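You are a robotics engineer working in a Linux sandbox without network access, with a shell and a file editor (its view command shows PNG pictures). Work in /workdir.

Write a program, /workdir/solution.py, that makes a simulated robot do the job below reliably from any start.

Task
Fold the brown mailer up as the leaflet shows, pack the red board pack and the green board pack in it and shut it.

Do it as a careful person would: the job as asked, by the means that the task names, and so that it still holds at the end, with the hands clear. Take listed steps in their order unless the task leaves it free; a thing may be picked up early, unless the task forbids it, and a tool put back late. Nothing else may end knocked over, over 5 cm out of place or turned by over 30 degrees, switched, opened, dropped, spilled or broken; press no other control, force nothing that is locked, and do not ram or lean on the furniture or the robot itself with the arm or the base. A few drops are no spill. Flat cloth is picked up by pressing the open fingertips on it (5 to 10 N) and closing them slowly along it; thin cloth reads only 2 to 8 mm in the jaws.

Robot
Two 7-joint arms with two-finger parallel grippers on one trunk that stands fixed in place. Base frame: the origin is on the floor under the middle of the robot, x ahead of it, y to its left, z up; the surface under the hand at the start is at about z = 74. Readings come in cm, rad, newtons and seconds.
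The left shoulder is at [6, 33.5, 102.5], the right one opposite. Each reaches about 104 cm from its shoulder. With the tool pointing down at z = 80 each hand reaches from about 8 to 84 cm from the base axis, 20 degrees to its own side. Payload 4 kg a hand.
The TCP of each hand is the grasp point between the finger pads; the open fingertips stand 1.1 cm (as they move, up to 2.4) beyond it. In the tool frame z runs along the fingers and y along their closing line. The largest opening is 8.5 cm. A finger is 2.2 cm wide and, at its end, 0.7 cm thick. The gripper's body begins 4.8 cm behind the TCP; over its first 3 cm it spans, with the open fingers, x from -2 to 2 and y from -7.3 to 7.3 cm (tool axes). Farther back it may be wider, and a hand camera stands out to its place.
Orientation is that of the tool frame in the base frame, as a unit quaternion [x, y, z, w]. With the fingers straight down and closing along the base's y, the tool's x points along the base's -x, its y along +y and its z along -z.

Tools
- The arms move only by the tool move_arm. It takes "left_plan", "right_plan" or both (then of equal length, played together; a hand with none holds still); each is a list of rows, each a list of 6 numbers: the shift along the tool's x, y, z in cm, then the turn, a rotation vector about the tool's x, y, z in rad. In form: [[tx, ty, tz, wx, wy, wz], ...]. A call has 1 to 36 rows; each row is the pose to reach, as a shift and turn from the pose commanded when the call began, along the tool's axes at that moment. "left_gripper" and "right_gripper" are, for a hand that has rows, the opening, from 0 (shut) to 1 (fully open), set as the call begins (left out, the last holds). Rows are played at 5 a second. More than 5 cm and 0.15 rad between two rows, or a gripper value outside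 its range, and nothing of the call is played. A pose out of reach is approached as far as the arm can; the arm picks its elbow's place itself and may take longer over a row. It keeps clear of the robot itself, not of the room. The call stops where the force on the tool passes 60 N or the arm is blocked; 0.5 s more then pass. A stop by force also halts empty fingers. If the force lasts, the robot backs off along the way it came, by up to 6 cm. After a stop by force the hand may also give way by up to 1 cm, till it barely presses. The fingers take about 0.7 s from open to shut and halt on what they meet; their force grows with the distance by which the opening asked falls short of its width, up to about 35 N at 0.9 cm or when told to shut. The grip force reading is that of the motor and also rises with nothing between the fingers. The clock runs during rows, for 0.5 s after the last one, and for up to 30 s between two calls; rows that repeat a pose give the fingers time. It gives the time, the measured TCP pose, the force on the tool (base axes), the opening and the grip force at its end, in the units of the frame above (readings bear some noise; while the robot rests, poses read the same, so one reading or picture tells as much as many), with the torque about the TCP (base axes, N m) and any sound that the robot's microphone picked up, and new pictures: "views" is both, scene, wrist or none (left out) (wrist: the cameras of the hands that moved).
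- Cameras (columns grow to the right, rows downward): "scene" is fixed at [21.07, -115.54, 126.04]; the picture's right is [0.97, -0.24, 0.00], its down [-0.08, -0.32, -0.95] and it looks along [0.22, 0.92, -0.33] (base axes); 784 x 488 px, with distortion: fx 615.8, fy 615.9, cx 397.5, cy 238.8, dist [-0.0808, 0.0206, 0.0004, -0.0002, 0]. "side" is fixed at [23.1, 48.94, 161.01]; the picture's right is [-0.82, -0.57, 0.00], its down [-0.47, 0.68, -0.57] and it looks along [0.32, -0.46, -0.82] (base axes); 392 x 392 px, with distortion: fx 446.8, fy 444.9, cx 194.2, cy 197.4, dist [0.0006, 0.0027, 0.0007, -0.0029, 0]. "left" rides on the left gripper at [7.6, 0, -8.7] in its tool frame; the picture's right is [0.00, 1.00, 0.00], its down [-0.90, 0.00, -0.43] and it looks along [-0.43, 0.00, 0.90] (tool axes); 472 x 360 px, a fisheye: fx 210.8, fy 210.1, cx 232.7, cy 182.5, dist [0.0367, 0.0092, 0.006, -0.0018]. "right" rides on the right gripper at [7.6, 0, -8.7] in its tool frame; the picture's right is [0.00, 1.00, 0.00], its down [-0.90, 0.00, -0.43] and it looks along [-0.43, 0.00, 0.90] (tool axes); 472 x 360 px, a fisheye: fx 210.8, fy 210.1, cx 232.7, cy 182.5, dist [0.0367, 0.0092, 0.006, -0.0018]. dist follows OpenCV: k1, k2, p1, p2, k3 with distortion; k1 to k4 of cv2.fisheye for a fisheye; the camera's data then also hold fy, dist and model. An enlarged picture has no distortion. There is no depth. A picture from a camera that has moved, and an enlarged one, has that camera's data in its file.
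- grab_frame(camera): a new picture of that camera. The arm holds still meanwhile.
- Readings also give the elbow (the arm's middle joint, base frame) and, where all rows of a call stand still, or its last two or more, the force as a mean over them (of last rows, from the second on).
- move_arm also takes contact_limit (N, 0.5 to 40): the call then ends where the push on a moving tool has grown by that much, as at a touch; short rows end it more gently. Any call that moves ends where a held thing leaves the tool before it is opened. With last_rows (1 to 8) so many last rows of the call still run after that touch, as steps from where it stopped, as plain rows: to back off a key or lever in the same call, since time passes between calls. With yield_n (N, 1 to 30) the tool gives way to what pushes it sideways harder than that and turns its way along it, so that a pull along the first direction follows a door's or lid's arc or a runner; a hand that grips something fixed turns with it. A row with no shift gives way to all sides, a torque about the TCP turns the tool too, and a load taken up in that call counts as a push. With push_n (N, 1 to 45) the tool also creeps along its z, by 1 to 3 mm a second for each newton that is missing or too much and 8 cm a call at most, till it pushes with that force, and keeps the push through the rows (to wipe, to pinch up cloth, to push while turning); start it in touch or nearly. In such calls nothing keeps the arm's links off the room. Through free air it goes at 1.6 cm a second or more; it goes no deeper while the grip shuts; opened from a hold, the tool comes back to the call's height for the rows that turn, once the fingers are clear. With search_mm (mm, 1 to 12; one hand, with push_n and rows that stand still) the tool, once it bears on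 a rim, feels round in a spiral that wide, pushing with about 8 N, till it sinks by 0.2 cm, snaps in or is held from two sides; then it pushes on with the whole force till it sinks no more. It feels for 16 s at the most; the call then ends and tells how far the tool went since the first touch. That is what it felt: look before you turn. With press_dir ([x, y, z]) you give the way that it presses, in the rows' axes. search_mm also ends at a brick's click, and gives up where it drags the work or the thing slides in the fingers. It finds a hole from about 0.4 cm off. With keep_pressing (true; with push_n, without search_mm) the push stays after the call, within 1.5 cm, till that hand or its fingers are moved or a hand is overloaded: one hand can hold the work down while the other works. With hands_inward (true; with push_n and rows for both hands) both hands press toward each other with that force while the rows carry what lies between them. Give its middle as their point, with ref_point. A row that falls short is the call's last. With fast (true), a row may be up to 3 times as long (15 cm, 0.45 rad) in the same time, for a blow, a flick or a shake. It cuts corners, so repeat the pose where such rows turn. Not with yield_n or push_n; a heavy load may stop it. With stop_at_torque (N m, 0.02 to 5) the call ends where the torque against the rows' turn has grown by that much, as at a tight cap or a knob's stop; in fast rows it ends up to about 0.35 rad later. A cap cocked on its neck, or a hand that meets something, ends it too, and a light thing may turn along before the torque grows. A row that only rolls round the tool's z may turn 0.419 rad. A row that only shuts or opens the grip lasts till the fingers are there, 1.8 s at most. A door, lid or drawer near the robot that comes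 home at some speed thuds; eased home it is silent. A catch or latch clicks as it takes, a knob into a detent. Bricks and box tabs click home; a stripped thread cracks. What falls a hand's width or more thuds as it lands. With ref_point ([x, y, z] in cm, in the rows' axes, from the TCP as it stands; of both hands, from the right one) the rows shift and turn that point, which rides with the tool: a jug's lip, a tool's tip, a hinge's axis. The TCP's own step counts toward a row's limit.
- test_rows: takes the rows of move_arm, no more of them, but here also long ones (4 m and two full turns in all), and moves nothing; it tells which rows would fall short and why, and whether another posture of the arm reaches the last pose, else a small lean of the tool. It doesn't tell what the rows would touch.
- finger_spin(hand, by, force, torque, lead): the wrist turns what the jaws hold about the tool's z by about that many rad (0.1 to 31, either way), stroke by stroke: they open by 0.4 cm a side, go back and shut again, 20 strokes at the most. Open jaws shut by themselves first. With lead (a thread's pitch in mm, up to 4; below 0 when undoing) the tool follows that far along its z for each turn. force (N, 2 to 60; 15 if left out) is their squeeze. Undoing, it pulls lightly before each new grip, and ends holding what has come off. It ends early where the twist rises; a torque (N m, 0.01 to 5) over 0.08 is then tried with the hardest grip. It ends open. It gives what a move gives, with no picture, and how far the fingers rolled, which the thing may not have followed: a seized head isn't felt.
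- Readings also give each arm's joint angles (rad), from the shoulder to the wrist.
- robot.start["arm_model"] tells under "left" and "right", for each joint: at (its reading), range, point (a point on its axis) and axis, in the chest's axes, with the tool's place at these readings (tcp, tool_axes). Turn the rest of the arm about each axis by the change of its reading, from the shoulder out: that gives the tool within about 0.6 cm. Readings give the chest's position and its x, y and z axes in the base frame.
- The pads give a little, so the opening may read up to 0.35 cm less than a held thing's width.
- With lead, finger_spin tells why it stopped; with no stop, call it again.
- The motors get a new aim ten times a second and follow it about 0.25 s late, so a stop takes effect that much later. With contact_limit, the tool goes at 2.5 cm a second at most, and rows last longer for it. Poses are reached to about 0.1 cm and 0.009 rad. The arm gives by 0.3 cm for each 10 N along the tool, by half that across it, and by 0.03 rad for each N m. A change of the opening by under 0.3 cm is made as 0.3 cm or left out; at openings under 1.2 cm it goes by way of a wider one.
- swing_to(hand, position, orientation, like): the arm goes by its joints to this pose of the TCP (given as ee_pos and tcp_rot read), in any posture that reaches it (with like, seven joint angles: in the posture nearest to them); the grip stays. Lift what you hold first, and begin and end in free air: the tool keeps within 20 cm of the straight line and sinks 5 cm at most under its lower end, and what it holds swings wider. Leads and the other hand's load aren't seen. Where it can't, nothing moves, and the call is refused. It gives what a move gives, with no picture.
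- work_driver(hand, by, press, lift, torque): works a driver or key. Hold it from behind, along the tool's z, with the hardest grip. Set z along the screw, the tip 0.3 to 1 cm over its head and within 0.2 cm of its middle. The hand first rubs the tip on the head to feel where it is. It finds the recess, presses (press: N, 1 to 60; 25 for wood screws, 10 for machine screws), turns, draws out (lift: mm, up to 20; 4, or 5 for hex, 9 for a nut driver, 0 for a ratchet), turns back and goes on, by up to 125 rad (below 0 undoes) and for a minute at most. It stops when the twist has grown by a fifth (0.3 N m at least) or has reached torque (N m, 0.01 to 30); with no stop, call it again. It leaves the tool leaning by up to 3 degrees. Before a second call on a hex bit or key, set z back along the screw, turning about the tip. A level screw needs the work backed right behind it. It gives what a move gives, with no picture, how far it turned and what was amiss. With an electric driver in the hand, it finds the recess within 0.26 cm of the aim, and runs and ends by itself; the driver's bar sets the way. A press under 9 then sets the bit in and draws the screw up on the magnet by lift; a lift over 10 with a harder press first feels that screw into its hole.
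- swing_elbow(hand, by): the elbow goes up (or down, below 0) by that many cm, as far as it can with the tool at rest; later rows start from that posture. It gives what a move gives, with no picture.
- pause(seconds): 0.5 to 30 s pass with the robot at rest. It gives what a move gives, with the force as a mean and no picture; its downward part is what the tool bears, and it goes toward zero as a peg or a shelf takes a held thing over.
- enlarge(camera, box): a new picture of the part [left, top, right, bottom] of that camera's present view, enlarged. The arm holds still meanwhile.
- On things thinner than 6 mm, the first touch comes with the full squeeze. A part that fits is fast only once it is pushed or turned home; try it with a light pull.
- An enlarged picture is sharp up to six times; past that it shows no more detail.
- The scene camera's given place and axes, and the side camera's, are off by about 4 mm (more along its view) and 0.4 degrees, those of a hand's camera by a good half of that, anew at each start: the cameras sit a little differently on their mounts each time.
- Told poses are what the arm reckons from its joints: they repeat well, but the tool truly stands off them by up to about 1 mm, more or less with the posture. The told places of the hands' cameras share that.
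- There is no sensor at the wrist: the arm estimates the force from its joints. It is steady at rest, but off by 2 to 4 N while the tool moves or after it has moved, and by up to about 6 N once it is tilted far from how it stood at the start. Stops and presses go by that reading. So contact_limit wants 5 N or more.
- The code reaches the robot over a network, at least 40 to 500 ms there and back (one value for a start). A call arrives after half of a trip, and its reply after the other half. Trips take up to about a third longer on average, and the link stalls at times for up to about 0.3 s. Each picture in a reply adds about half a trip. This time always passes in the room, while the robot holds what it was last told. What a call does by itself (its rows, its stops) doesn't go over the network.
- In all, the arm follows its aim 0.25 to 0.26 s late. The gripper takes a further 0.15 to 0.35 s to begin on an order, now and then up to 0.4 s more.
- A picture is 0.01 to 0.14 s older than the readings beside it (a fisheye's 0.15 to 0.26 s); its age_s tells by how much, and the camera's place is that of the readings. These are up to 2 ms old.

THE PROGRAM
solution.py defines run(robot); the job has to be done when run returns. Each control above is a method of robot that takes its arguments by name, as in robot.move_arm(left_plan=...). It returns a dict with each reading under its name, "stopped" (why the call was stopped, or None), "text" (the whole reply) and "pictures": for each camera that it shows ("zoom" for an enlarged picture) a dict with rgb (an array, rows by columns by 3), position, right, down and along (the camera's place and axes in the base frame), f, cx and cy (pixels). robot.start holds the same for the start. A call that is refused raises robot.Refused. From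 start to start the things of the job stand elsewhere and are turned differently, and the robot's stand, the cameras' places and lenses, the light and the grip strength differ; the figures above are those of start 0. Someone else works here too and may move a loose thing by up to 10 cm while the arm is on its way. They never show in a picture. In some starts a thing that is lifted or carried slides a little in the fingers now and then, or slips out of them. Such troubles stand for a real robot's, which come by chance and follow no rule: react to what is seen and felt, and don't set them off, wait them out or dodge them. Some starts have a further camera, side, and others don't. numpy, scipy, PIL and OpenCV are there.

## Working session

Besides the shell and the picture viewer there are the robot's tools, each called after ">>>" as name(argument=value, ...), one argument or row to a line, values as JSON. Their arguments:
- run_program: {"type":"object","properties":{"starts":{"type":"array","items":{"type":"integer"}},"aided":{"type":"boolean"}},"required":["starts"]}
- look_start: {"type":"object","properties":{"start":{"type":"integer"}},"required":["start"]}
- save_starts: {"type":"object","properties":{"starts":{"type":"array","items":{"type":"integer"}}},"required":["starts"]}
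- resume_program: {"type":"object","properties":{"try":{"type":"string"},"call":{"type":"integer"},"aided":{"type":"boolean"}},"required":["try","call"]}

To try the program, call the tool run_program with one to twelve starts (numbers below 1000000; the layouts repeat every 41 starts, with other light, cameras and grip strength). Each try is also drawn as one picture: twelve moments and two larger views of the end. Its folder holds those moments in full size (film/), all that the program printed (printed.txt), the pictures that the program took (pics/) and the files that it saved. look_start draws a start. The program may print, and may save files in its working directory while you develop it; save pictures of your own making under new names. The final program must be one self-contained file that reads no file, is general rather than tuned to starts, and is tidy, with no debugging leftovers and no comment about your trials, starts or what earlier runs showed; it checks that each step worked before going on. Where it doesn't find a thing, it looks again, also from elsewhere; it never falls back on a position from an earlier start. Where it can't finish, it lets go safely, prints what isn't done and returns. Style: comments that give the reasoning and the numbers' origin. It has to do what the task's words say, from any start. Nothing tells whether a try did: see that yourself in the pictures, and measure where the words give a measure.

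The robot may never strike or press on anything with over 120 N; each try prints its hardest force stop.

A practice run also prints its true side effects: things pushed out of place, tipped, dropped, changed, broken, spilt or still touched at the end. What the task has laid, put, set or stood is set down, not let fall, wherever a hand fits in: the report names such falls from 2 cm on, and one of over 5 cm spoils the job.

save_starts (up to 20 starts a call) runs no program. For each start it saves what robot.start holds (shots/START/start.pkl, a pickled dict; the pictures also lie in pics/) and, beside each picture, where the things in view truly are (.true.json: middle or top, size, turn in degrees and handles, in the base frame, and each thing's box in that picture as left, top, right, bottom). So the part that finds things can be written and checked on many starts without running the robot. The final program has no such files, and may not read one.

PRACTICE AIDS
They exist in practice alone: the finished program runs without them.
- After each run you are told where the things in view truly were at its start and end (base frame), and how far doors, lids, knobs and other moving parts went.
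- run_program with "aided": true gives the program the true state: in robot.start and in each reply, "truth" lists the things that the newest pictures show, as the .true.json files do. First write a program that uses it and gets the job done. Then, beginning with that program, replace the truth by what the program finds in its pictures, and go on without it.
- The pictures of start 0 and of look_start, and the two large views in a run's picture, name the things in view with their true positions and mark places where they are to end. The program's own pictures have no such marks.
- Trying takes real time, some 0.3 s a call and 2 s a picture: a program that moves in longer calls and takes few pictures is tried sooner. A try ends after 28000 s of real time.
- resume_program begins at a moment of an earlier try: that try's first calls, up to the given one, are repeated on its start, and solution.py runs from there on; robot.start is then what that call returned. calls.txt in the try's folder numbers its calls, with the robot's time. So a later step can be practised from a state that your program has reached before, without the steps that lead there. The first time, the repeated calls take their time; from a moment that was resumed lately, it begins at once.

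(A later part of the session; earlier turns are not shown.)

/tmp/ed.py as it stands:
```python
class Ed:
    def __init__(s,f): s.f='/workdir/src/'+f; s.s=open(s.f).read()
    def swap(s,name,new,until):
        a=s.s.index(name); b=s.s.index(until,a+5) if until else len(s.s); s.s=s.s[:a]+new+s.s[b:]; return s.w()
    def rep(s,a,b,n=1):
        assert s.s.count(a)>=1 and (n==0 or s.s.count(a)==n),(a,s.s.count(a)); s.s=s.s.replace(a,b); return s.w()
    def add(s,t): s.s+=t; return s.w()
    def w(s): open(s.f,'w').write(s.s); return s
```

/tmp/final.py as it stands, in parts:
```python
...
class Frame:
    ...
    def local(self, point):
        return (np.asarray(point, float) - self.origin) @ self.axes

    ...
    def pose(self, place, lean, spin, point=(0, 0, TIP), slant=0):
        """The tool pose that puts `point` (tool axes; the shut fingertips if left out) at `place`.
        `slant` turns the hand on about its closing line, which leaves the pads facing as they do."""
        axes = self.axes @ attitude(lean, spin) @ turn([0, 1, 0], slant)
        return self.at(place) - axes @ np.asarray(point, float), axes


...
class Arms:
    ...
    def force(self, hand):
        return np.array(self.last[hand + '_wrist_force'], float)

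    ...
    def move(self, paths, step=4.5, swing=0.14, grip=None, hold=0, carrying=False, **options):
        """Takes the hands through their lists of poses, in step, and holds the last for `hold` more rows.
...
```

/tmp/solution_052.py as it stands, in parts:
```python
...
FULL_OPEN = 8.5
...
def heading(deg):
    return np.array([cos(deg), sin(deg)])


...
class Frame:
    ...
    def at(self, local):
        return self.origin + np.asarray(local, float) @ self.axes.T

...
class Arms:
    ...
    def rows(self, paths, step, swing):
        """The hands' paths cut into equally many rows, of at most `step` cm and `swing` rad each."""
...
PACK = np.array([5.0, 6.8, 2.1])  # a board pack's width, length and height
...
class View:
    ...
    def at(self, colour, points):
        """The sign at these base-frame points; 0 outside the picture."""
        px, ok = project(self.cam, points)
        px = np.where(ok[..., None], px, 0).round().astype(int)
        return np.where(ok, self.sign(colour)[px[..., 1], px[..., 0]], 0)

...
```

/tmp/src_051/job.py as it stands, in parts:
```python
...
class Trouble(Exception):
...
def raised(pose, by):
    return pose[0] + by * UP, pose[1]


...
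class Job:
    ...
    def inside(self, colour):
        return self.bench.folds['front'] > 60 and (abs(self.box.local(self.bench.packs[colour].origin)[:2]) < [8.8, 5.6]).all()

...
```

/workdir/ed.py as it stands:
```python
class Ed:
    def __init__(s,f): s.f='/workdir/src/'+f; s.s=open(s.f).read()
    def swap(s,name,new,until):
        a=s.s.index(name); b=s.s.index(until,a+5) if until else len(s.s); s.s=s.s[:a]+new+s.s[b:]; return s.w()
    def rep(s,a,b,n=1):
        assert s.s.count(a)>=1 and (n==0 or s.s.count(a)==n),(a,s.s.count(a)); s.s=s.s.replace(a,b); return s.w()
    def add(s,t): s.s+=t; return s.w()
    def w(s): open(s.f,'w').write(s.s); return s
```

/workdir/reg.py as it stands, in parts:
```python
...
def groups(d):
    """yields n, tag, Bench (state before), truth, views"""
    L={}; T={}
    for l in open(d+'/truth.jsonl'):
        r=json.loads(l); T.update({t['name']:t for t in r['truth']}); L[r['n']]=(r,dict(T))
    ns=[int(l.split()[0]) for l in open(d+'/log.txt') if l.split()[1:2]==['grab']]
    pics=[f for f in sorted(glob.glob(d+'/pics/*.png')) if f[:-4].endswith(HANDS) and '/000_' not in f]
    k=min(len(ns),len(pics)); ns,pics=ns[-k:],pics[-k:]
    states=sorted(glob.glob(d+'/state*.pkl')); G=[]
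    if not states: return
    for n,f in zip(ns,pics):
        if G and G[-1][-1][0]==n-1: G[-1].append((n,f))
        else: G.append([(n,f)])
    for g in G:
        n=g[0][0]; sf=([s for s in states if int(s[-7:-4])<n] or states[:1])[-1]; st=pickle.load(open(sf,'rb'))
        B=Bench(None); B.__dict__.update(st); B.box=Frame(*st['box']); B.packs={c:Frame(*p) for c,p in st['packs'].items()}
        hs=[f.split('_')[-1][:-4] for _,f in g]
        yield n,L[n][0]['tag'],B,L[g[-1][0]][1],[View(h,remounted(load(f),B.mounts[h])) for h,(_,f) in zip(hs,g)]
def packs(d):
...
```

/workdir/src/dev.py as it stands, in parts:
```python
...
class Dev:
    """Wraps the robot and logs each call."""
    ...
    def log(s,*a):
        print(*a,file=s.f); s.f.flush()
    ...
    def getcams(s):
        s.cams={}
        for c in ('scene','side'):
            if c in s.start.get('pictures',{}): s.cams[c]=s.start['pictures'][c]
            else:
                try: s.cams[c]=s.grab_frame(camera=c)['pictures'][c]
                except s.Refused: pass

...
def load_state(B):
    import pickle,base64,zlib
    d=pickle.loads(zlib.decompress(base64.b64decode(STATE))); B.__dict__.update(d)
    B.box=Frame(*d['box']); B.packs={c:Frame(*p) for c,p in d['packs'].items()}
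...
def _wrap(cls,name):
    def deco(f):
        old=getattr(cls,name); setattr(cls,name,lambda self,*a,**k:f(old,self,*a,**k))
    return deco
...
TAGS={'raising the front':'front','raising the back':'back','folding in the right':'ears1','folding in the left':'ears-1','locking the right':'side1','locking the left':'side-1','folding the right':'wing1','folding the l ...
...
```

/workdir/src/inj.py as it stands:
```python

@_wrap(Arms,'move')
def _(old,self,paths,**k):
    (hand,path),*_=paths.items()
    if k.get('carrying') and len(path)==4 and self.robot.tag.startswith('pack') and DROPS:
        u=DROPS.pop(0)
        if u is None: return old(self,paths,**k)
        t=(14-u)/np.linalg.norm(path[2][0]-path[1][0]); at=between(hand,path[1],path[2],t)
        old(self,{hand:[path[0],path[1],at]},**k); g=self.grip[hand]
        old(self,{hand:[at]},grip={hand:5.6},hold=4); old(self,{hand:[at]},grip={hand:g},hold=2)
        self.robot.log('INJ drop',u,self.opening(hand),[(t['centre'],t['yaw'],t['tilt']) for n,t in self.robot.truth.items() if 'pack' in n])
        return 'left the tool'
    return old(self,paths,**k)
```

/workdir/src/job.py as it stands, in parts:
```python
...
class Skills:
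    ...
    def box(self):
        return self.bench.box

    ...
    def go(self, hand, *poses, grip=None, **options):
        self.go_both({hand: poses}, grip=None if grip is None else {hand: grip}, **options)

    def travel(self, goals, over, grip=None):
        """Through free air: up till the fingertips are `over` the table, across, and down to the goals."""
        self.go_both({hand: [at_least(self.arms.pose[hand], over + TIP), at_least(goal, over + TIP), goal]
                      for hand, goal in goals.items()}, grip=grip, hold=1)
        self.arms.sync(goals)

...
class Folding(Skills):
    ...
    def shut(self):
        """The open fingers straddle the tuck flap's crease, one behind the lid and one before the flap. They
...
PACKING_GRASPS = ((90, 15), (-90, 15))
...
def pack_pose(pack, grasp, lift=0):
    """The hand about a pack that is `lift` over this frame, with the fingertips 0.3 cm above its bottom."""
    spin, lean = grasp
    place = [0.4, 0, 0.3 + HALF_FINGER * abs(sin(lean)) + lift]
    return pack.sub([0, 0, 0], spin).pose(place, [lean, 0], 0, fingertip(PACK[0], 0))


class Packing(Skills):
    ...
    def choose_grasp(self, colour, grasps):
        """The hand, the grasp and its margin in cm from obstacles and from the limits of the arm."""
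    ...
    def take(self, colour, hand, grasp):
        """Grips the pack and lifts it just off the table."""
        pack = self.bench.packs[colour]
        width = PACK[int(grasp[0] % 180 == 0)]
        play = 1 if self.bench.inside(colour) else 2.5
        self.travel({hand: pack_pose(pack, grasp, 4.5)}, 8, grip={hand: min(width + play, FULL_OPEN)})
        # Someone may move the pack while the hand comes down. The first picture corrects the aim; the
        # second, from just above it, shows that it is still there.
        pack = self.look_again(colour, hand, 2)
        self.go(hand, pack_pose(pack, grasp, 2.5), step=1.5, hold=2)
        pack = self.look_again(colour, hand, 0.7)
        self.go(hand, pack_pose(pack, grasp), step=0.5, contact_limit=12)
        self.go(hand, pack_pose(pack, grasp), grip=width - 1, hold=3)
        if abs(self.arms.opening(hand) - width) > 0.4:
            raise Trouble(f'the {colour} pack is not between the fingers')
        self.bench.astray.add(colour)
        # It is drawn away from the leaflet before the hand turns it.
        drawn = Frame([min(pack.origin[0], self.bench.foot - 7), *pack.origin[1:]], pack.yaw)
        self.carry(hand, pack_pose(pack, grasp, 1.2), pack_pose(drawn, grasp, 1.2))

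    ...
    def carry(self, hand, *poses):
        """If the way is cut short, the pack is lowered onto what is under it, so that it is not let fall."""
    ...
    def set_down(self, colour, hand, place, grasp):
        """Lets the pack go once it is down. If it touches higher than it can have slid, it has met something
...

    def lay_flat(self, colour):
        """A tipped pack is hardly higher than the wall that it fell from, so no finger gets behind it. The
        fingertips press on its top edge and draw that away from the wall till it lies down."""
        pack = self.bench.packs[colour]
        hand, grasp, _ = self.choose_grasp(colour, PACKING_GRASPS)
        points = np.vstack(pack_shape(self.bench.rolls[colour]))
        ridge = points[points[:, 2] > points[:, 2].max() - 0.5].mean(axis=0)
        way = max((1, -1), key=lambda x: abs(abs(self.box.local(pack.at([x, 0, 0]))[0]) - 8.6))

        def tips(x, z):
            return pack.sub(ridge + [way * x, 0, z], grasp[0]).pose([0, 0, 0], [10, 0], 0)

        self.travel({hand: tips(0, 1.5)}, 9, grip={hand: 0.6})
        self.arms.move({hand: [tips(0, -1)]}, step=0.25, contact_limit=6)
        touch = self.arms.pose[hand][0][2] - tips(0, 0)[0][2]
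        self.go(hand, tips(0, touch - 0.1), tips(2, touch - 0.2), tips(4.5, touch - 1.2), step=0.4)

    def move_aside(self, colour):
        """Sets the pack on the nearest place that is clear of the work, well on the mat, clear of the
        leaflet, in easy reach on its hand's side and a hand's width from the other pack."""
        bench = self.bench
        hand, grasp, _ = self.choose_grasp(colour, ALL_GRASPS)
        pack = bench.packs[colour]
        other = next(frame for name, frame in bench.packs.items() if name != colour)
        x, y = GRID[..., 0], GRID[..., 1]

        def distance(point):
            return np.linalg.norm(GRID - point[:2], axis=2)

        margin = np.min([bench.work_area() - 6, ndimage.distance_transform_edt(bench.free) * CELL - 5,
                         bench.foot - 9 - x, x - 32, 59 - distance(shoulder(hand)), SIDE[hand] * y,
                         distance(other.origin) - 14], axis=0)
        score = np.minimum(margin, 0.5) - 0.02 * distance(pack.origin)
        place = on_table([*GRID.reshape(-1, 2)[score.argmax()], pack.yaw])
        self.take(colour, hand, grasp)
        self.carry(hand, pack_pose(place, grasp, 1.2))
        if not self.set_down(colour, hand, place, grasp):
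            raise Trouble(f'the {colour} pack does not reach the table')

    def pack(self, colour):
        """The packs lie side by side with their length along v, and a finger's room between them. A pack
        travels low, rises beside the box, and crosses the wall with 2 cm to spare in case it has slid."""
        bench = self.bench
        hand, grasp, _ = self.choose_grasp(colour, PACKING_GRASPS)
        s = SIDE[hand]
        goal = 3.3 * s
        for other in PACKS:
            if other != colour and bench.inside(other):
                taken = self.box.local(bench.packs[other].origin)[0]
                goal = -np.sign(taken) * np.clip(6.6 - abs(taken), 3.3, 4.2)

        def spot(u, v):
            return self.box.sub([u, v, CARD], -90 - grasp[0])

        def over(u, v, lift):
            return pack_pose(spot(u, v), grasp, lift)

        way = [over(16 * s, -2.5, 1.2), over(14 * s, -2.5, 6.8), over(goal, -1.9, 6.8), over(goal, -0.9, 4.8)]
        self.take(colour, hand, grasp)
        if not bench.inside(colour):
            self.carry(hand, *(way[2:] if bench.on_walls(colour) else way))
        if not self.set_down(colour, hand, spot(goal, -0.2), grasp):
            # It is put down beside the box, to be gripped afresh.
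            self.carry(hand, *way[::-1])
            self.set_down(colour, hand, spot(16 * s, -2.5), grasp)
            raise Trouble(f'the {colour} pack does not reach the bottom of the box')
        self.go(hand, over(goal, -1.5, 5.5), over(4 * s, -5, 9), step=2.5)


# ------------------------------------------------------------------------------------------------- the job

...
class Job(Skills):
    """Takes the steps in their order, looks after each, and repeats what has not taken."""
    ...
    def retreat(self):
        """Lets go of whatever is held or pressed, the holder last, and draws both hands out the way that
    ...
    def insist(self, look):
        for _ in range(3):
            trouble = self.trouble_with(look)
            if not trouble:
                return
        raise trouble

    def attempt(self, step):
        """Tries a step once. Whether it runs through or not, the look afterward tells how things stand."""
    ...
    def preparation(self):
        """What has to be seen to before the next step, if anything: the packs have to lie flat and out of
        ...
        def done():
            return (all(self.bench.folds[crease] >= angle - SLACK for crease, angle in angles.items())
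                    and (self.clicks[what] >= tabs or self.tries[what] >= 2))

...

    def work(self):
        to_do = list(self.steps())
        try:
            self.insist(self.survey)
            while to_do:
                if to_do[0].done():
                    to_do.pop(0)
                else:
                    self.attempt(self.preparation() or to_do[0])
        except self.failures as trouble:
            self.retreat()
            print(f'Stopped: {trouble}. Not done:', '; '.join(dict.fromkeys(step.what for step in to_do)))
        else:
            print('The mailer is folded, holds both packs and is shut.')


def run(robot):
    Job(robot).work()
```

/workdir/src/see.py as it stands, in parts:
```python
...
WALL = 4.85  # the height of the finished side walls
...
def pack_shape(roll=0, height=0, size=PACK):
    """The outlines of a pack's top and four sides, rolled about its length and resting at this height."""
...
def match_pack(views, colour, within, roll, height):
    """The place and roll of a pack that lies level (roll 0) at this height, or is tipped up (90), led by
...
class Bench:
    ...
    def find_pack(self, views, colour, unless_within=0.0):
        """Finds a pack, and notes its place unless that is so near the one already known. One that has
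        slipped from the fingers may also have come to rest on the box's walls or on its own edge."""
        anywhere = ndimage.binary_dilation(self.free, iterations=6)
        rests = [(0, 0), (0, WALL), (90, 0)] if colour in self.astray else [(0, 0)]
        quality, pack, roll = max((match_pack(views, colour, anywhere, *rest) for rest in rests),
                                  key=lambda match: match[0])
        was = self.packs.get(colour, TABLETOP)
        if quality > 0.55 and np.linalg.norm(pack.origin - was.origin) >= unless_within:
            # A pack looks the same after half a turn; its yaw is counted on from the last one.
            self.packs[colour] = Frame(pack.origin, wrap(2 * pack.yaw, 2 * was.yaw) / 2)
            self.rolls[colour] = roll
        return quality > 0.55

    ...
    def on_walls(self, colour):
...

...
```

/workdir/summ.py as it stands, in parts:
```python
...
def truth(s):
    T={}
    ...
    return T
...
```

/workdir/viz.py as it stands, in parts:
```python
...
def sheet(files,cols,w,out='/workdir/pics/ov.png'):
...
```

```bash
cd /workdir; grep -c grab runs/051_start0/log.txt; tail -2 runs/054_start0/calls.txt; tail -1 runs/054_start0/truth.jsonl | cut -c1-30; python3 - <<'EOF'
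s=open('reg.py').read()
s=s.replace("""    ns=[int(l.split()[0]) for l in open(d+'/log.txt') if l.split()[1:2]==['grab']]
""","""    C=[l.split() for l in open(d+'/calls.txt') if l[0].isdigit()]; off=int(C[-1][0])-max(L)
    ns=[int(l[0])-off for l in C if 'grab_frame' in l and int(l[0])>off]
""").replace("and '/000_' not in f]","and '/000_' not in f]; ns=[n for n in ns if L[n][0]['tag'] or n>2]")
open('reg.py','w').write(s)
EOF
time python3 reg.py runs/051_* runs/05[345]_*
```

```text
0
387 877.2 s grab_frame
388 877.8 s enlarge
{"n": 51, "tag": "look", "trut
120
051_start5 277 packing green 1 0 0 [0.85, 0.0, 0.28] 73 5.5
053_start0 59 look red 2 2 2 [0.53, 0.32, 0.84] 90 0.2
053_start0 62 look red 2 2 2 [0.38, 0.0, 0.77] 90 0.1
053_start0 65 look red 2 2 2 [0.51, 0.0, 0.88] 90 0.2
053_start0 69 look red 2 2 2 [0.0, 0.0, 0.5] 92 0.1
053_start0 76 look red 2 2 2 [0.39, 0.33, 0.84] 90 0.2
053_start0 79 look red 2 2 2 [0.38, 0.0, 0.76] 91 0.1
053_start0 82 look red 2 2 2 [0.52, 0.29, 0.87] 89 0.1
053_start0 86 look red 2 2 2 [0.0, 0.0, 0.47] 91 0.2
053_start0 93 look red 2 2 2 [0.47, 0.32, 0.84] 90 0.2
053_start0 96 look red 2 2 2 [0.38, 0.0, 0.77] 90 0.1
053_start0 99 look red 2 2 2 [0.53, 0.37, 0.88] 89 0.2
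053_start0 103 look red 2 2 2 [0.0, 0.0, 0.49] 92 0.1
054_start0 38 look green 2 1 1 [0.29, 0.97, 0.0] 106 0.1
054_start0 42 look red 2 0 2 [0.83, 0.0, 0.84] 38 0.5
054_start0 42 look green 2 1 1 [0.39, 0.98, 0.64] 113 0.1
054_start0 45 look green 2 1 1 [0.46, 0.96, 0.42] 104 0.3
054_start0 49 look red 2 0 0 [0.56, 0.0, 0.3] 53 0.2
054_start0 49 look green 2 1 0 [0.39, 0.0, 0.32] 65 3.3
055_start0 38 look green 2 1 1 [0.29, 0.95, 0.39] 83 0.1
055_start0 42 look green 2 1 1 [0.39, 0.91, 0.51] 109 0.2
055_start0 45 look green 2 1 1 [0.52, 0.97, 0.49] 84 0.2
055_start0 49 look red 2 0 0 [0.0, 0.0, 0.0] 90 67.5
055_start0 49 look green 2 1 0 [0.39, 0.37, 0.29] 49 3.3
real	1m1.274s
user	1m49.694s
sys	0m6.387s
```

```bash
cd /workdir; PYTHONPATH=. python3 - <<'EOF'
from ed import Ed
e=Ed('see.py')
e.rep('''        quality, pack, roll = max((match_pack(views, colour, anywhere, *rest) for rest in rests),
                                  key=lambda match: match[0])
''','''        # With its free roll a tipped pack fits more easily, so it has to fit clearly better.
        quality, pack, roll = max((match_pack(views, colour, anywhere, *lie) for lie in lies),
                                  key=lambda match: match[0] - 0.1 * bool(match[2]))
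''').rep("rests = [(0, 0), (0, WALL)","lies = [(0, 0), (0, WALL)")
EOF
./inj 'TRIES=12; DROPS=[10.5,11,10,10.8,8.5,7.0]'
```

```text
(no output)
```

>>> resume_program(
  try="051_start0",
  call=337,
  aided=true,
)

```text
start 0: the program ran to its end; ended at 1175 s after 203 calls; force stops 0; side effects: none; picture: runs/056_start0/film.png
truly, at the start (base frame, cm): brown mailer middle [47.8, -4.2, 74.1], turned -96.0 degrees; red board pack middle [43.7, 27.6, 75.0], turned 54.0 degrees; brown mailer inside top [48.2, -4.2, 74.2], turned -96.0 degrees; green board pack middle [41.0, -28.1, 75.0], turned -8.0 degrees; brown mailer right inner wall middle [46.0, -20.4, 74.1], turned to 0.0 degrees (shut 90.0, open 0.0); brown mailer right wall top middle [46.3, -17.9, 74.1], turned to 0.0 degrees (shut 90.0, open 0.0); brown mailer right outer wall middle [46.6, -15.3, 74.1], turned to -0.0 degrees (shut 90.0, open 0.0); brown mailer right back ear middle [54.4, -16.0, 74.1], turned to 0.0 degrees (shut 90.0, open 0.0); brown mailer right front ear middle [38.9, -14.3, 74.1], turned to -0.0 degrees (shut 90.0, open 0.0); brown mailer right lid wing middle [62.7, -15.6, 74.1], turned to 0.0 degrees (shut 90.0, open 0.0); brown mailer back wall middle [55.7, -5.0, 74.1], turned to -0.0 degrees (shut 90.0, open 0.0); brown mailer left inner wall middle [49.6, 12.0, 74.1], turned to 0.0 degrees (shut 90.0, open 0.0); brown mailer left front ear middle [41.3, 7.6, 74.1], turned to -0.0 degrees (shut 90.0, open 0.0); brown mailer left wall top middle [49.3, 9.5, 74.1], turned to 0.0 degrees (shut 90.0, open 0.0); brown mailer left outer wall middle [49.0, 7.0, 74.1], turned to -0.0 degrees (shut 90.0, open 0.0); brown mailer front wall middle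 [40.0, -3.3, 74.1], turned to 0.0 degrees (shut 90.0, open 0.0)
truly, at the end (base frame, cm): brown mailer middle [50.3, -2.7, 74.1], turned 86.0 degrees; red board pack middle [50.7, 0.9, 75.2], turned 86.0 degrees; green board pack middle [50.1, -6.1, 75.2], turned -95.0 degrees; brown mailer left wall top middle [49.6, -11.3, 78.8], turned to 91.7 degrees (shut 90.0, open 0.0); brown mailer left outer wall middle [49.6, -11.6, 76.5], turned to 89.4 degrees (shut 90.0, open 0.0); brown mailer left lid wing middle [49.8, -10.8, 76.9], turned to 87.8 degrees (shut 90.0, open 0.0); brown mailer left inner wall middle [49.7, -11.1, 76.5], turned to 88.2 degrees (shut 90.0, open 0.0); brown mailer right wall top middle [50.9, 5.9, 78.8], turned to 91.9 degrees (shut 90.0, open 0.0); brown mailer right outer wall middle [51.0, 6.1, 76.5], turned to 89.5 degrees (shut 90.0, open 0.0); brown mailer right lid wing middle [51.1, 5.3, 76.9], turned to 87.6 degrees (shut 90.0, open 0.0); brown mailer right inner wall middle [50.9, 5.6, 76.5], turned to 88.2 degrees (shut 90.0, open 0.0); brown mailer lid middle [50.3, -2.7, 78.6], turned to 91.2 degrees (shut 90.0, open 0.0); brown mailer front wall middle [55.9, -3.2, 76.4], turned to 89.4 degrees (shut 90.0, open 0.0); brown mailer tuck flap middle [55.7, -3.1, 76.3], turned to 88.2 degrees (shut 90.0, open 0.0); brown mailer back wall middle [44.7, -2.3, 76.4], turned to 91.0 degrees (shut 90.0, open 0.0); green hose plug middle [61.2, -56.6, 74.7], turned 0.0 degrees
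truly, parts that move: brown mailer right inner wall turns from 90 (shut) to 0 (open) degrees: 0 at the start, 0 to 89.3 on the way, 88.2 at the end; brown mailer right wall top turns from 90 (shut) to 0 (open) degrees: 0 at the start, 0 to 91.9 on the way, 91.9 at the end; brown mailer right outer wall turns from 90 (shut) to 0 (open) degrees: -0 at the start, -0 to 89.5 on the way, 89.5 at the end; brown mailer right back ear turns from 90 (shut) to 0 (open) degrees: 0 at the start, 0 to 0 on the way, 0 at the end; brown mailer right front ear turns from 90 (shut) to 0 (open) degrees: -0 at the start, -0 to 89.5 on the way, 89.5 at the end; brown mailer right lid wing turns from 90 (shut) to 0 (open) degrees: 0 at the start, 0 to 87.6 on the way, 87.6 at the end; brown mailer back wall turns from 90 (shut) to 0 (open) degrees: -0 at the start, -0 to 91.6 on the way, 91 at the end; brown mailer left inner wall turns from 90 (shut) to 0 (open) degrees: 0 at the start, 0 to 89 on the way, 88.2 at the end
The mailer is folded, holds both packs and is shut.
```

```bash
cd /workdir; grep -hE '^(INJ|TROUBLE|DONE)|^pack.*,.*\[.*,.*\]$' runs/056_start0/log.txt | cut -c1-110; ./lg 56 x layi | head -24
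```

```text
INJ drop 10.5 4.06 [([53.5, 9.4, 76.5], -91.0, 90), ([41.1, -32.9, 75.0], -9.0, 0)]
TROUBLE 18 packr a pack has slipped from the fingers
pack red True [53.5, 9.2, 74.0] 90 91 [0.38, 0.32, 0.85]
pack red True [53.6, 12.1, 74.0] 87 0 [0.88, 0.0, 0.59]
pack red True [53.6, 12.2, 74.0] 86 0 [0.84, 0.0, 0.29]
pack red True [53.7, 12.2, 74.0] 85 0 [0.67, 0.0, 0.27]
INJ drop 11 4.06 [([53.7, 14.6, 75.0], 88.0, 0), ([41.1, -32.9, 75.0], -9.0, 0)]
TROUBLE 62 packr a pack has slipped from the fingers
pack red True [53.7, 14.3, 74.0] 88 0 [0.94, 0.0, 0.43]
pack red True [53.6, 14.4, 74.0] 88 0 [0.87, 0.0, 0.39]
pack red True [53.7, 14.4, 74.0] 88 0 [0.88, 0.0, 0.38]
INJ drop 10 4.06 [([53.7, 12.7, 75.0], -92.0, 180), ([41.1, -32.9, 75.0], -9.0, 0)]
TROUBLE 82 packr a pack has slipped from the fingers
pack red True [53.7, 12.5, 74.0] 89 0 [0.98, 0.0, 0.51]
pack red True [53.7, 12.5, 74.0] 88 0 [0.94, 0.0, 0.3]
pack red True [53.7, 12.5, 74.0] 88 0 [0.74, 0.0, 0.38]
INJ drop 10.8 4.06 [([53.8, 12.0, 75.0], 85.0, 0), ([41.1, -32.9, 75.0], -9.0, 0)]
TROUBLE 102 packr a pack has slipped from the fingers
pack red True [53.8, 11.7, 74.0] 85 0 [0.93, 0.0, 0.59]
pack red True [53.7, 11.8, 74.0] 85 0 [0.93, 0.0, 0.29]
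pack red True [53.7, 11.8, 74.0] 85 0 [0.9, 0.0, 0.41]
INJ drop 8.5 4.06 [([53.1, 5.2, 79.9], 85.0, 2), ([41.1, -32.9, 75.0], -9.0, 0)]
TROUBLE 122 packr a pack has slipped from the fingers
pack red True [53.1, 5.1, 78.8] 86 0 [0.26, 0.98, 0.64]
pack red True [53.2, 5.0, 78.8] 85 0 [0.59, 0.8, 0.44]
pack red True [53.2, 5.0, 78.8] 85 0 [0.52, 0.82, 0.45]
INJ drop 7.0 4.06 [([50.7, 0.5, 75.2], 85.0, 0), ([51.9, -9.9, 79.9], -96.0, 2)]
TROUBLE 159 packg a pack has slipped from the fingers
pack green True [52.0, -9.9, 78.8] -97 0 [0.32, 0.9, 0.4]
pack green True [52.0, -10.0, 78.8] -97 0 [0.54, 0.81, 0.46]
pack green True [52.0, -10.0, 78.8] -96 0 [0.44, 0.81, 0.45]
DONE 1173.9 True
TROUBLE 18 packr a pack has slipped from the fingers
28 LAYI L:[53.9,9.5,82.9]o0.55 
29 L:[54.0,9.5,81.6] R:[50.0,-25.9,96.4] stopped in row 9 (left hand): CONTACT
30 L:[53.9,14.1,80.3]o0.62 
TROUBLE 62 packr a pack has slipped from the fingers
TROUBLE 82 packr a pack has slipped from the fingers
TROUBLE 102 packr a pack has slipped from the fingers
TROUBLE 122 packr a pack has slipped from the fingers
TROUBLE 159 packg a pack has slipped from the fingers
```

```bash
cd /workdir; python3 - <<'EOF'
s=open('src/inj.py').read()
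s=s.replace("""        if u is None: return old(self,paths,**k)
""","""        if u is None: return old(self,paths,**k)
        if u=='cut': old(self,{hand:path[:2]},**k); self.robot.log('INJ cut'); return 'cut short'
        if u=='high': HIGH.append(1); return old(self,paths,**k)
""").replace("""    if k.get('carrying') and len(path)==4 and self.robot.tag.startswith('pack') and DROPS:""","""    if HIGH and k.get('contact_limit'): HIGH.clear(); self.robot.log('INJ high'); return 'contact'
    if k.get('carrying') and len(path)==4 and self.robot.tag.startswith('pack') and DROPS and path[0][0][2]<79:""")
open('src/inj.py','w').write('\nHIGH=[]; DROPS=[]'+s)
EOF
./inj "TRIES=12; DROPS=['cut','high',6.3,5.0]"
```

```text
(no output)
```

>>> resume_program(
  try="051_start0",
  call=337,
  aided=true,
)

```text
start 0: the program ran to its end; ended at 1228 s after 242 calls; force stops 0; side effects: pk pack b was dropped, not set down; green board pack was let fall 7 cm into its place; picture: runs/057_start0/film.png
truly, at the start (base frame, cm): brown mailer middle [47.8, -4.2, 74.1], turned -96.0 degrees; red board pack middle [43.7, 27.6, 75.0], turned 54.0 degrees; brown mailer inside top [48.2, -4.2, 74.2], turned -96.0 degrees; green board pack middle [41.0, -28.1, 75.0], turned -8.0 degrees; brown mailer right inner wall middle [46.0, -20.4, 74.1], turned to 0.0 degrees (shut 90.0, open 0.0); brown mailer right wall top middle [46.3, -17.9, 74.1], turned to 0.0 degrees (shut 90.0, open 0.0); brown mailer right outer wall middle [46.6, -15.3, 74.1], turned to -0.0 degrees (shut 90.0, open 0.0); brown mailer right back ear middle [54.4, -16.0, 74.1], turned to 0.0 degrees (shut 90.0, open 0.0); brown mailer right front ear middle [38.9, -14.3, 74.1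], turned to -0.0 degrees (shut 90.0, open 0.0); brown mailer right lid wing middle [62.7, -15.6, 74.1], turned to 0.0 degrees (shut 90.0, open 0.0); brown mailer back wall middle [55.7, -5.0, 74.1], turned to -0.0 degrees (shut 90.0, open 0.0); brown mailer left inner wall middle [49.6, 12.0, 74.1], turned to 0.0 degrees (shut 90.0, open 0.0); brown mailer left front ear middle [41.3, 7.6, 74.1], turned to -0.0 degrees (shut 90.0, open 0.0); brown mailer left wall top middle [49.3, 9.5, 74.1], turned to 0.0 degrees (shut 90.0, open 0.0); brown mailer left outer wall middle [49.0, 7.0, 74.1], turned to -0.0 degrees (shut 90.0, open 0.0); brown mailer front wall middle [40.0, -3.3, 74.1], turned to 0.0 degrees (shut 90.0, open 0.0)
truly, at the end (base frame, cm): brown mailer middle [50.8, -0.8, 74.1], turned 89.0 degrees; red board pack middle [51.3, 2.4, 75.2], turned 89.0 degrees; brown mailer inside top [50.4, -0.8, 74.2], turned 89.0 degrees; green board pack middle [52.6, -5.7, 75.2], turned -96.0 degrees; brown mailer left lid wing middle [46.9, -8.9, 84.5], turned to 85.3 degrees (shut 90.0, open 0.0); brown mailer right lid wing middle [47.2, 7.4, 84.5], turned to 85.5 degrees (shut 90.0, open 0.0); brown mailer left wall top middle [50.7, -9.4, 78.8], turned to 92.2 degrees (shut 90.0, open 0.0); brown mailer right wall top middle [50.9, 7.8, 78.8], turned to 91.4 degrees (shut 90.0, open 0.0); brown mailer left outer wall middle [50.7, -9.6, 76.5], turned to 89.5 degrees (shut 90.0, open 0.0); brown mailer tuck flap middle [47.0, -0.7, 91.1], turned to 48.7 degrees (shut 90.0, open 0.0); brown mailer left inner wall middle [50.7, -9.2, 76.5], turned to 88.3 degrees (shut 90.0, open 0.0); brown mailer right outer wall middle [51.0, 8.1, 76.5], turned to 89.5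 degrees (shut 90.0, open 0.0); brown mailer right inner wall middle [50.9, 7.6, 76.5], turned to 88.9 degrees (shut 90.0, open 0.0); brown mailer right front ear middle [54.1, 7.8, 76.3], turned to 89.5 degrees (shut 90.0, open 0.0); brown mailer lid middle [45.3, -0.7, 84.3], turned to 1.3 degrees (shut 90.0, open 0.0); brown mailer back wall middle [45.2, -0.7, 76.5], turned to 90.1 degrees (shut 90.0, open 0.0)
truly, parts that move: brown mailer right inner wall turns from 90 (shut) to 0 (open) degrees: 0 at the start, 0 to 89.3 on the way, 88.9 at the end; brown mailer right wall top turns from 90 (shut) to 0 (open) degrees: 0 at the start, 0 to 91.4 on the way, 91.4 at the end; brown mailer right outer wall turns from 90 (shut) to 0 (open) degrees: -0 at the start, -0 to 89.6 on the way, 89.5 at the end; brown mailer right back ear turns from 90 (shut) to 0 (open) degrees: 0 at the start, 0 to 0 on the way, 0 at the end; brown mailer right front ear turns from 90 (shut) to 0 (open) degrees: -0 at the start, -0 to 89.6 on the way, 89.5 at the end; brown mailer right lid wing turns from 90 (shut) to 0 (open) degrees: 0 at the start, 0 to 85.5 on the way, 85.5 at the end; brown mailer back wall turns from 90 (shut) to 0 (open) degrees: -0 at the start, -0 to 90.1 on the way, 90.1 at the end; brown mailer left inner wall turns from 90 (shut) to 0 (open) degrees: 0 at the start, 0 to 89 on the way, 88.3 at the end
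Stopped: packing the green pack failed 12 times. Not done: packing the green pack; packing the red pack; shutting the lid
```

```bash
cd /workdir; grep -hE '^(INJ|TROUBLE|DONE)|^pack.*,.*\[.*,.*\]$' runs/057_start0/log.txt | cut -c1-110
```

```text
INJ cut
TROUBLE 17 packr cut short
pack red True [53.9, 12.7, 74.0] 88 0 [0.9, 0.0, 0.62]
pack red True [53.9, 12.8, 74.0] 88 0 [0.89, 0.0, 0.33]
pack red True [54.0, 12.8, 74.0] 88 0 [0.9, 0.0, 0.33]
INJ high
TROUBLE 54 packr the red pack does not reach the bottom of the box
INJ drop 6.3 4.06 [([53.0, 5.3, 79.9], 89.0, 1), ([41.1, -32.9, 75.0], -9.0, 0)]
TROUBLE 74 packr a pack has slipped from the fingers
pack red True [53.0, 5.2, 78.8] 89 0 [0.3, 0.97, 0.53]
pack red True [53.1, 5.1, 78.8] 90 0 [0.52, 0.87, 0.5]
pack red True [52.9, 5.1, 78.8] 90 0 [0.44, 0.9, 0.43]
INJ drop 5.0 4.06 [([51.3, 2.4, 75.2], 89.0, 0), ([52.6, -5.7, 75.2], -96.0, 0)]
TROUBLE 111 packg a pack has slipped from the fingers
pack green True [52.4, -5.8, 74.0] -98 0 [0.78, 0.4, 0.41]
pack green False [52.4, -5.8, 74.0] -98 0 [0.0, 0.0, 0.44]
TROUBLE 122 packg the green pack is not where it was
pack green True [52.4, -5.8, 74.0] -97 0 [0.8, 0.34, 0.47]
pack green False [52.4, -5.8, 74.0] -97 0 [0.0, 0.0, 0.52]
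TROUBLE 133 packg the green pack is not where it was
pack green True [52.4, -5.8, 74.0] -97 0 [0.8, 0.35, 0.44]
pack green False [52.4, -5.8, 74.0] -97 0 [0.42, 0.0, 0.0]
TROUBLE 144 packg the green pack is not where it was
pack green True [52.4, -5.8, 74.0] -97 0 [0.81, 0.34, 0.46]
pack green False [52.4, -5.8, 74.0] -97 0 [0.43, 0.0, 0.0]
TROUBLE 155 packg the green pack is not where it was
pack green True [52.4, -5.8, 74.0] -97 0 [0.83, 0.35, 0.46]
pack green False [52.4, -5.8, 74.0] -97 0 [0.42, 0.0, 0.42]
TROUBLE 166 packg the green pack is not where it was
pack green True [52.5, -5.8, 74.0] -97 0 [0.8, 0.35, 0.46]
pack green False [52.5, -5.8, 74.0] -97 0 [0.43, 0.0, 0.0]
TROUBLE 177 packg the green pack is not where it was
pack green True [52.5, -5.8, 74.0] -97 0 [0.82, 0.35, 0.46]
pack green False [52.5, -5.8, 74.0] -97 0 [0.46, 0.0, 0.51]
TROUBLE 188 packg the green pack is not where it was
pack green True [52.4, -5.8, 74.0] -98 0 [0.8, 0.35, 0.51]
pack green False [52.4, -5.8, 74.0] -98 0 [0.42, 0.0, 0.44]
TROUBLE 199 packg the green pack is not where it was
pack green True [52.5, -5.8, 74.0] -98 0 [0.76, 0.34, 0.42]
pack green False [52.5, -5.8, 74.0] -98 0 [0.43, 0.0, 0.0]
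TROUBLE 210 packg the green pack is not where it was
pack green True [52.4, -5.8, 74.0] -97 0 [0.81, 0.33, 0.42]
pack green False [52.4, -5.8, 74.0] -97 0 [0.0, 0.0, 0.0]
TROUBLE 221 packg the green pack is not where it was
pack green True [52.5, -5.8, 74.0] -98 0 [0.76, 0.38, 0.45]
pack green False [52.5, -5.8, 74.0] -98 0 [0.0, 0.0, 0.0]
TROUBLE 232 packg the green pack is not where it was
pack green True [52.5, -5.8, 74.0] -97 0 [0.8, 0.34, 0.49]
DONE 1226.8 False
```

```bash
cd /workdir; ls runs/057_start0/state*|sed -n 6,9p; ./st $(ls runs/057_start0/state119.pkl runs/057_start0/state12[0-1].pkl 2>/dev/null | head -1); cat > /tmp/x.py <<'EOF'
def run(robot):
    robot=Dev(robot); robot.getcams(); J=Job(robot); load_state(J.bench); h='right'
    u,v,_=J.box.local(J.bench.packs['green'].origin)
    tips=lambda u,v,z:J.box.pose([u,v,z],[0,-12],-90)
    P=lambda:robot.log('INJ',[(t['centre'],t['yaw'],t['tilt']) for n,t in robot.truth.items() if 'green b' in n or n=='brown mailer'],J.arms.force(h))
    J.travel({h:tips(u,v,6)},9,grip={h:1.5}); J.arms.move({h:[tips(u,v,1.5)]},step=0.3,contact_limit=6); P()
    z=1.5+J.arms.pose[h][0][2]-tips(u,v,1.5)[0][2]-0.15
    J.go(h,tips(u,v,z)); P(); J.go(h,tips(u+0.7,v+0.7,z),step=0.3); P(); J.go(h,tips(u+1.4,v+1.4,z),step=0.3); P()
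    J.go(h,tips(u+1.4,v+1.4,z+2)); P()
EOF
./inj "$(cat /tmp/x.py)"; python3 - <<'EOF'
from viz import *
p=[x for x in sorted(glob.glob('runs/057_start0/pics/*.png')) if x[:-4].endswith(('left','right'))]; sheet(p[-3:],3,400)
EOF
```

```text
runs/057_start0/state100.pkl
runs/057_start0/state120.pkl
runs/057_start0/state131.pkl
runs/057_start0/state142.pkl
```

View /workdir/pics/ov.png

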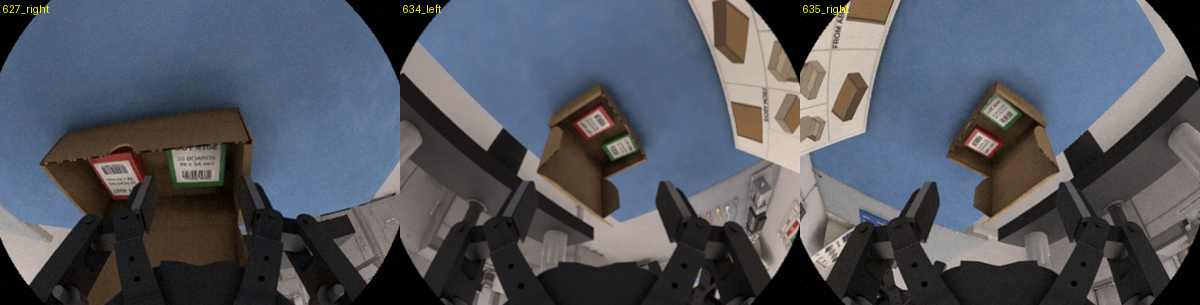

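>>> resume_program(
  try="057_start0",
  call=457,
  aided=true,
)

```text
start 0: the program ran to its end; ended at 1019 s after 8 calls; force stops 0; side effects: pk pack b was dropped, not set down; green board pack was let fall 7 cm into its place; picture: runs/058_start0/film.png
truly, at the start (base frame, cm): brown mailer middle [47.8, -4.2, 74.1], turned -96.0 degrees; red board pack middle [43.7, 27.6, 75.0], turned 54.0 degrees; brown mailer inside top [48.2, -4.2, 74.2], turned -96.0 degrees; green board pack middle [41.0, -28.1, 75.0], turned -8.0 degrees; brown mailer right inner wall middle [46.0, -20.4, 74.1], turned to 0.0 degrees (shut 90.0, open 0.0); brown mailer right wall top middle [46.3, -17.9, 74.1], turned to 0.0 degrees (shut 90.0, open 0.0); brown mailer right outer wall middle [46.6, -15.3, 74.1], turned to -0.0 degrees (shut 90.0, open 0.0); brown mailer right back ear middle [54.4, -16.0, 74.1], turned to 0.0 degrees (shut 90.0, open 0.0); brown mailer right front ear middle [38.9, -14.3, 74.1], turned to -0.0 degrees (shut 90.0, open 0.0); brown mailer right lid wing middle [62.7, -15.6, 74.1], turned to 0.0 degrees (shut 90.0, open 0.0); brown mailer back wall middle [55.7, -5.0, 74.1], turned to -0.0 degrees (shut 90.0, open 0.0); brown mailer left inner wall middle [49.6, 12.0, 74.1], turned to 0.0 degrees (shut 90.0, open 0.0); brown mailer left front ear middle [41.3, 7.6, 74.1], turned to -0.0 degrees (shut 90.0, open 0.0); brown mailer left wall top middle [49.3, 9.5, 74.1], turned to 0.0 degrees (shut 90.0, open 0.0); brown mailer left outer wall middle [49.0, 7.0, 74.1], turned to -0.0 degrees (shut 90.0, open 0.0); brown mailer front wall middle [40.0, -3.3, 74.1], turned to 0.0 degrees (shut 90.0, open 0.0)
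truly, at the end (base frame, cm): brown mailer middle [50.8, -0.8, 74.1], turned 89.0 degrees; red board pack middle [51.3, 2.4, 75.2], turned 89.0 degrees; brown mailer inside top [50.4, -0.8, 74.2], turned 89.0 degrees; green board pack middle [51.4, -4.5, 75.2], turned -93.0 degrees; brown mailer left wall top middle [50.7, -9.4, 78.8], turned to 90.9 degrees (shut 90.0, open 0.0); brown mailer left inner wall middle [50.7, -9.2, 76.5], turned to 88.9 degrees (shut 90.0, open 0.0); brown mailer left outer wall middle [50.7, -9.6, 76.5], turned to 89.4 degrees (shut 90.0, open 0.0); brown mailer front wall middle [56.4, -0.9, 76.4], turned to 90.2 degrees (shut 90.0, open 0.0); brown mailer left lid wing middle [46.9, -8.9, 84.5], turned to 85.3 degrees (shut 90.0, open 0.0); brown mailer lid middle [45.3, -0.7, 84.3], turned to 1.1 degrees (shut 90.0, open 0.0); brown mailer back wall middle [45.2, -0.7, 76.4], turned to 90.1 degrees (shut 90.0, open 0.0); brown mailer tuck flap middle [47.0, -0.7, 91.1], turned to 48.1 degrees (shut 90.0, open 0.0); brown mailer right wall top middle [50.9, 7.8, 78.8], turned to 91.4 degrees (shut 90.0, open 0.0); brown mailer right inner wall middle [50.9, 7.6, 76.5], turned to 88.9 degrees (shut 90.0, open 0.0); brown mailer right lid wing middle [47.2, 7.4, 84.5], turned to 85.5 degrees (shut 90.0, open 0.0); brown mailer right outer wall middle [51.0, 8.1, 76.5], turned to 89.5 degrees (shut 90.0, open 0.0)
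truly, parts that move: brown mailer right inner wall turns from 90 (shut) to 0 (open) degrees: 0 at the start, 0 to 89.3 on the way, 88.9 at the end; brown mailer right wall top turns from 90 (shut) to 0 (open) degrees: 0 at the start, 0 to 91.4 on the way, 91.4 at the end; brown mailer right outer wall turns from 90 (shut) to 0 (open) degrees: -0 at the start, -0 to 89.6 on the way, 89.5 at the end; brown mailer right back ear turns from 90 (shut) to 0 (open) degrees: 0 at the start, 0 to 0 on the way, 0 at the end; brown mailer right front ear turns from 90 (shut) to 0 (open) degrees: -0 at the start, -0 to -0 on the way, -0 at the end; brown mailer right lid wing turns from 90 (shut) to 0 (open) degrees: 0 at the start, 0 to 85.5 on the way, 85.5 at the end; brown mailer back wall turns from 90 (shut) to 0 (open) degrees: -0 at the start, -0 to 90.1 on the way, 90.1 at the end; brown mailer left inner wall turns from 90 (shut) to 0 (open) degrees: 0 at the start, 0 to 89 on the way, 88.9 at the end
```

```bash
cd /workdir; grep -hE '^(INJ|TROUBLE|DONE)' runs/058_start0/log.txt | cut -c1-150
```

```text
INJ [([50.8, -0.8, 74.1], 89.0, 0), ([52.6, -5.7, 75.2], -96.0, 0)] [-0.8  0.3  0.9]
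INJ [([50.8, -0.8, 74.1], 89.0, 0), ([52.6, -5.7, 75.2], -96.0, 0)] [-1.5  0.   3.7]
INJ [([50.8, -0.8, 74.1], 89.0, 0), ([52.1, -5.1, 75.2], -93.0, 0)] [0.4 0.6 3.4]
INJ [([50.8, -0.8, 74.1], 89.0, 0), ([51.4, -4.5, 75.2], -93.0, 0)] [2.4 0.6 4. ]
INJ [([50.8, -0.8, 74.1], 89.0, 0), ([51.4, -4.5, 75.2], -93.0, 0)] [-1.6  0.9  1.4]
```

```bash
cd /workdir; PYTHONPATH=. python3 - <<'EOF'
from ed import Ed
e=Ed('job.py')
e.rep('''        play = 1 if self.bench.inside(colour) else 2.5
        self.travel({hand: pack_pose(pack, grasp, 4.5)}, 8, grip={hand: min(width + play, FULL_OPEN)})
''','''        self.travel({hand: pack_pose(pack, grasp, 4.5)}, 8, grip={hand: min(width + 2.5, FULL_OPEN)})
''')
e.swap('    def lay_flat(','''    def stroke(self, hand, poses, gap):
        """Moves a fallen pack that lies too near a wall for a finger to get behind it. The fingertips feel
        for its top at the first pose, press on it with some 3 N and draw it along through the others."""
        self.travel({hand: raised(poses[0], 3.5)}, 9, grip={hand: gap})
        self.arms.move({hand: [raised(poses[0], -1)]}, step=0.25, contact_limit=6)
        touch = self.arms.pose[hand][0][2] - poses[0][0][2]
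        self.go(hand, *[raised(pose, touch - 0.15) for pose in poses], step=0.35)

    def lay_flat(self, colour):
        """Draws a tipped pack's upper edge away from the nearer side wall till the pack lies down."""
        pack = self.bench.packs[colour]
        hand, (spin, _), _ = self.choose_grasp(colour, PACKING_GRASPS)
        points = np.vstack(pack_shape(self.bench.rolls[colour]))
        ridge = points[points[:, 2] > points[:, 2].max() - 0.5].mean(axis=0)
        away = max((1, -1), key=lambda x: abs(abs(self.box.local(pack.at([x, 0, 0]))[0]) - 8.6))
        self.stroke(hand, [pack.pose(ridge + [away * x, 0, z], 10 * heading(spin), spin)
                           for x, z in ((0, 0), (2, -0.05), (4.5, -1))], 0.6)

''','    def move_aside(')
e.swap('''        way = [over(16 * s''','''        way = [over(16 * s, -2.5, 1.2), over(14 * s, -2.5, 6.8), over(goal, -1.9, 6.8), over(goal, -0.9, 4.8)]
        if bench.inside(colour):
            u, v, _ = self.box.local(bench.packs[colour].origin)
            self.stroke(hand, [over(u, v, PACK[2]), over(goal, -0.2, PACK[2])], 1.5)
        else:
            self.take(colour, hand, grasp)
            self.carry(hand, *(way[2:] if bench.on_walls(colour) else way))
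            if not self.set_down(colour, hand, spot(goal, -0.2), grasp):
                # It is put down beside the box, to be gripped afresh.
                self.carry(hand, *way[::-1])
                self.set_down(colour, hand, spot(16 * s, -2.5), grasp)
                raise Trouble(f'the {colour} pack does not reach the bottom of the box')
''','        self.go(hand, over(goal, -1.5, 5.5)')
e.swap('    def work(self):','''    def work(self):
        steps = list(self.steps())
        finished = {step.what: False for step in steps}
        try:
            self.insist(self.survey)
            for step in steps:
                finished[step.what] = False
                while not step.done():
                    self.attempt(self.preparation() or step)
                finished[step.what] = True
        except self.failures as trouble:
            self.retreat()
            print(f'Stopped: {trouble}. Not done:', '; '.join(itertools.filterfalse(finished.get, finished)))
        else:
            print('The mailer is folded, holds both packs and is shut.')


''','def run(robot)')
Ed('inj.py').add('''
ABORT={}; RNG=[]; CALLS=dict(front=16,back=11,ears=13,side=27,wing=20,shut=10,turn=27); CHANCE=0; AT={}
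@_wrap(Job,'attempt')
def _(old,self,step):
    r=self.arms.robot
    if not RNG: RNG.append(np.random.default_rng(int(abs(sum(r.start['left_ee_pos'])*100))))
    tag=next((v for k,v in TAGS.items() if step.what.startswith(k)),step.what[:4]); ABORT.clear()
    if not self.tries[step.what] and tag[:4] in CALLS and RNG[0].random()<CHANCE: ABORT[tag]=r.n,r.n+int(RNG[0].integers(4,CALLS[tag[:4]])),RNG[0].random()
    if AT.get(tag): k=AT[tag].pop(0); ABORT[tag]=r.n,r.n+int(k),k%1
    return old(self,step)
@_wrap(Arms,'move')
def _(old,self,paths,**k):
    r=self.robot
    if r.tag in ABORT and r.n>=ABORT[r.tag][1]:
        n0,n,f=ABORT.pop(r.tag); rows=self.rows(paths,k.get('step',4.5),k.get('swing',.14)); k['hold']=0
        old(self,{h:p[:max(1,round(len(p)*f))] for h,p in rows.items()},**k); r.log('INJ',r.tag,round(n-n0+f,2)); return 'injected'
    return old(self,paths,**k)
''')
EOF
echo "STATE=''" > src/state.py; ./inj 'CHANCE=0.6'
```

```text
(no output)
```

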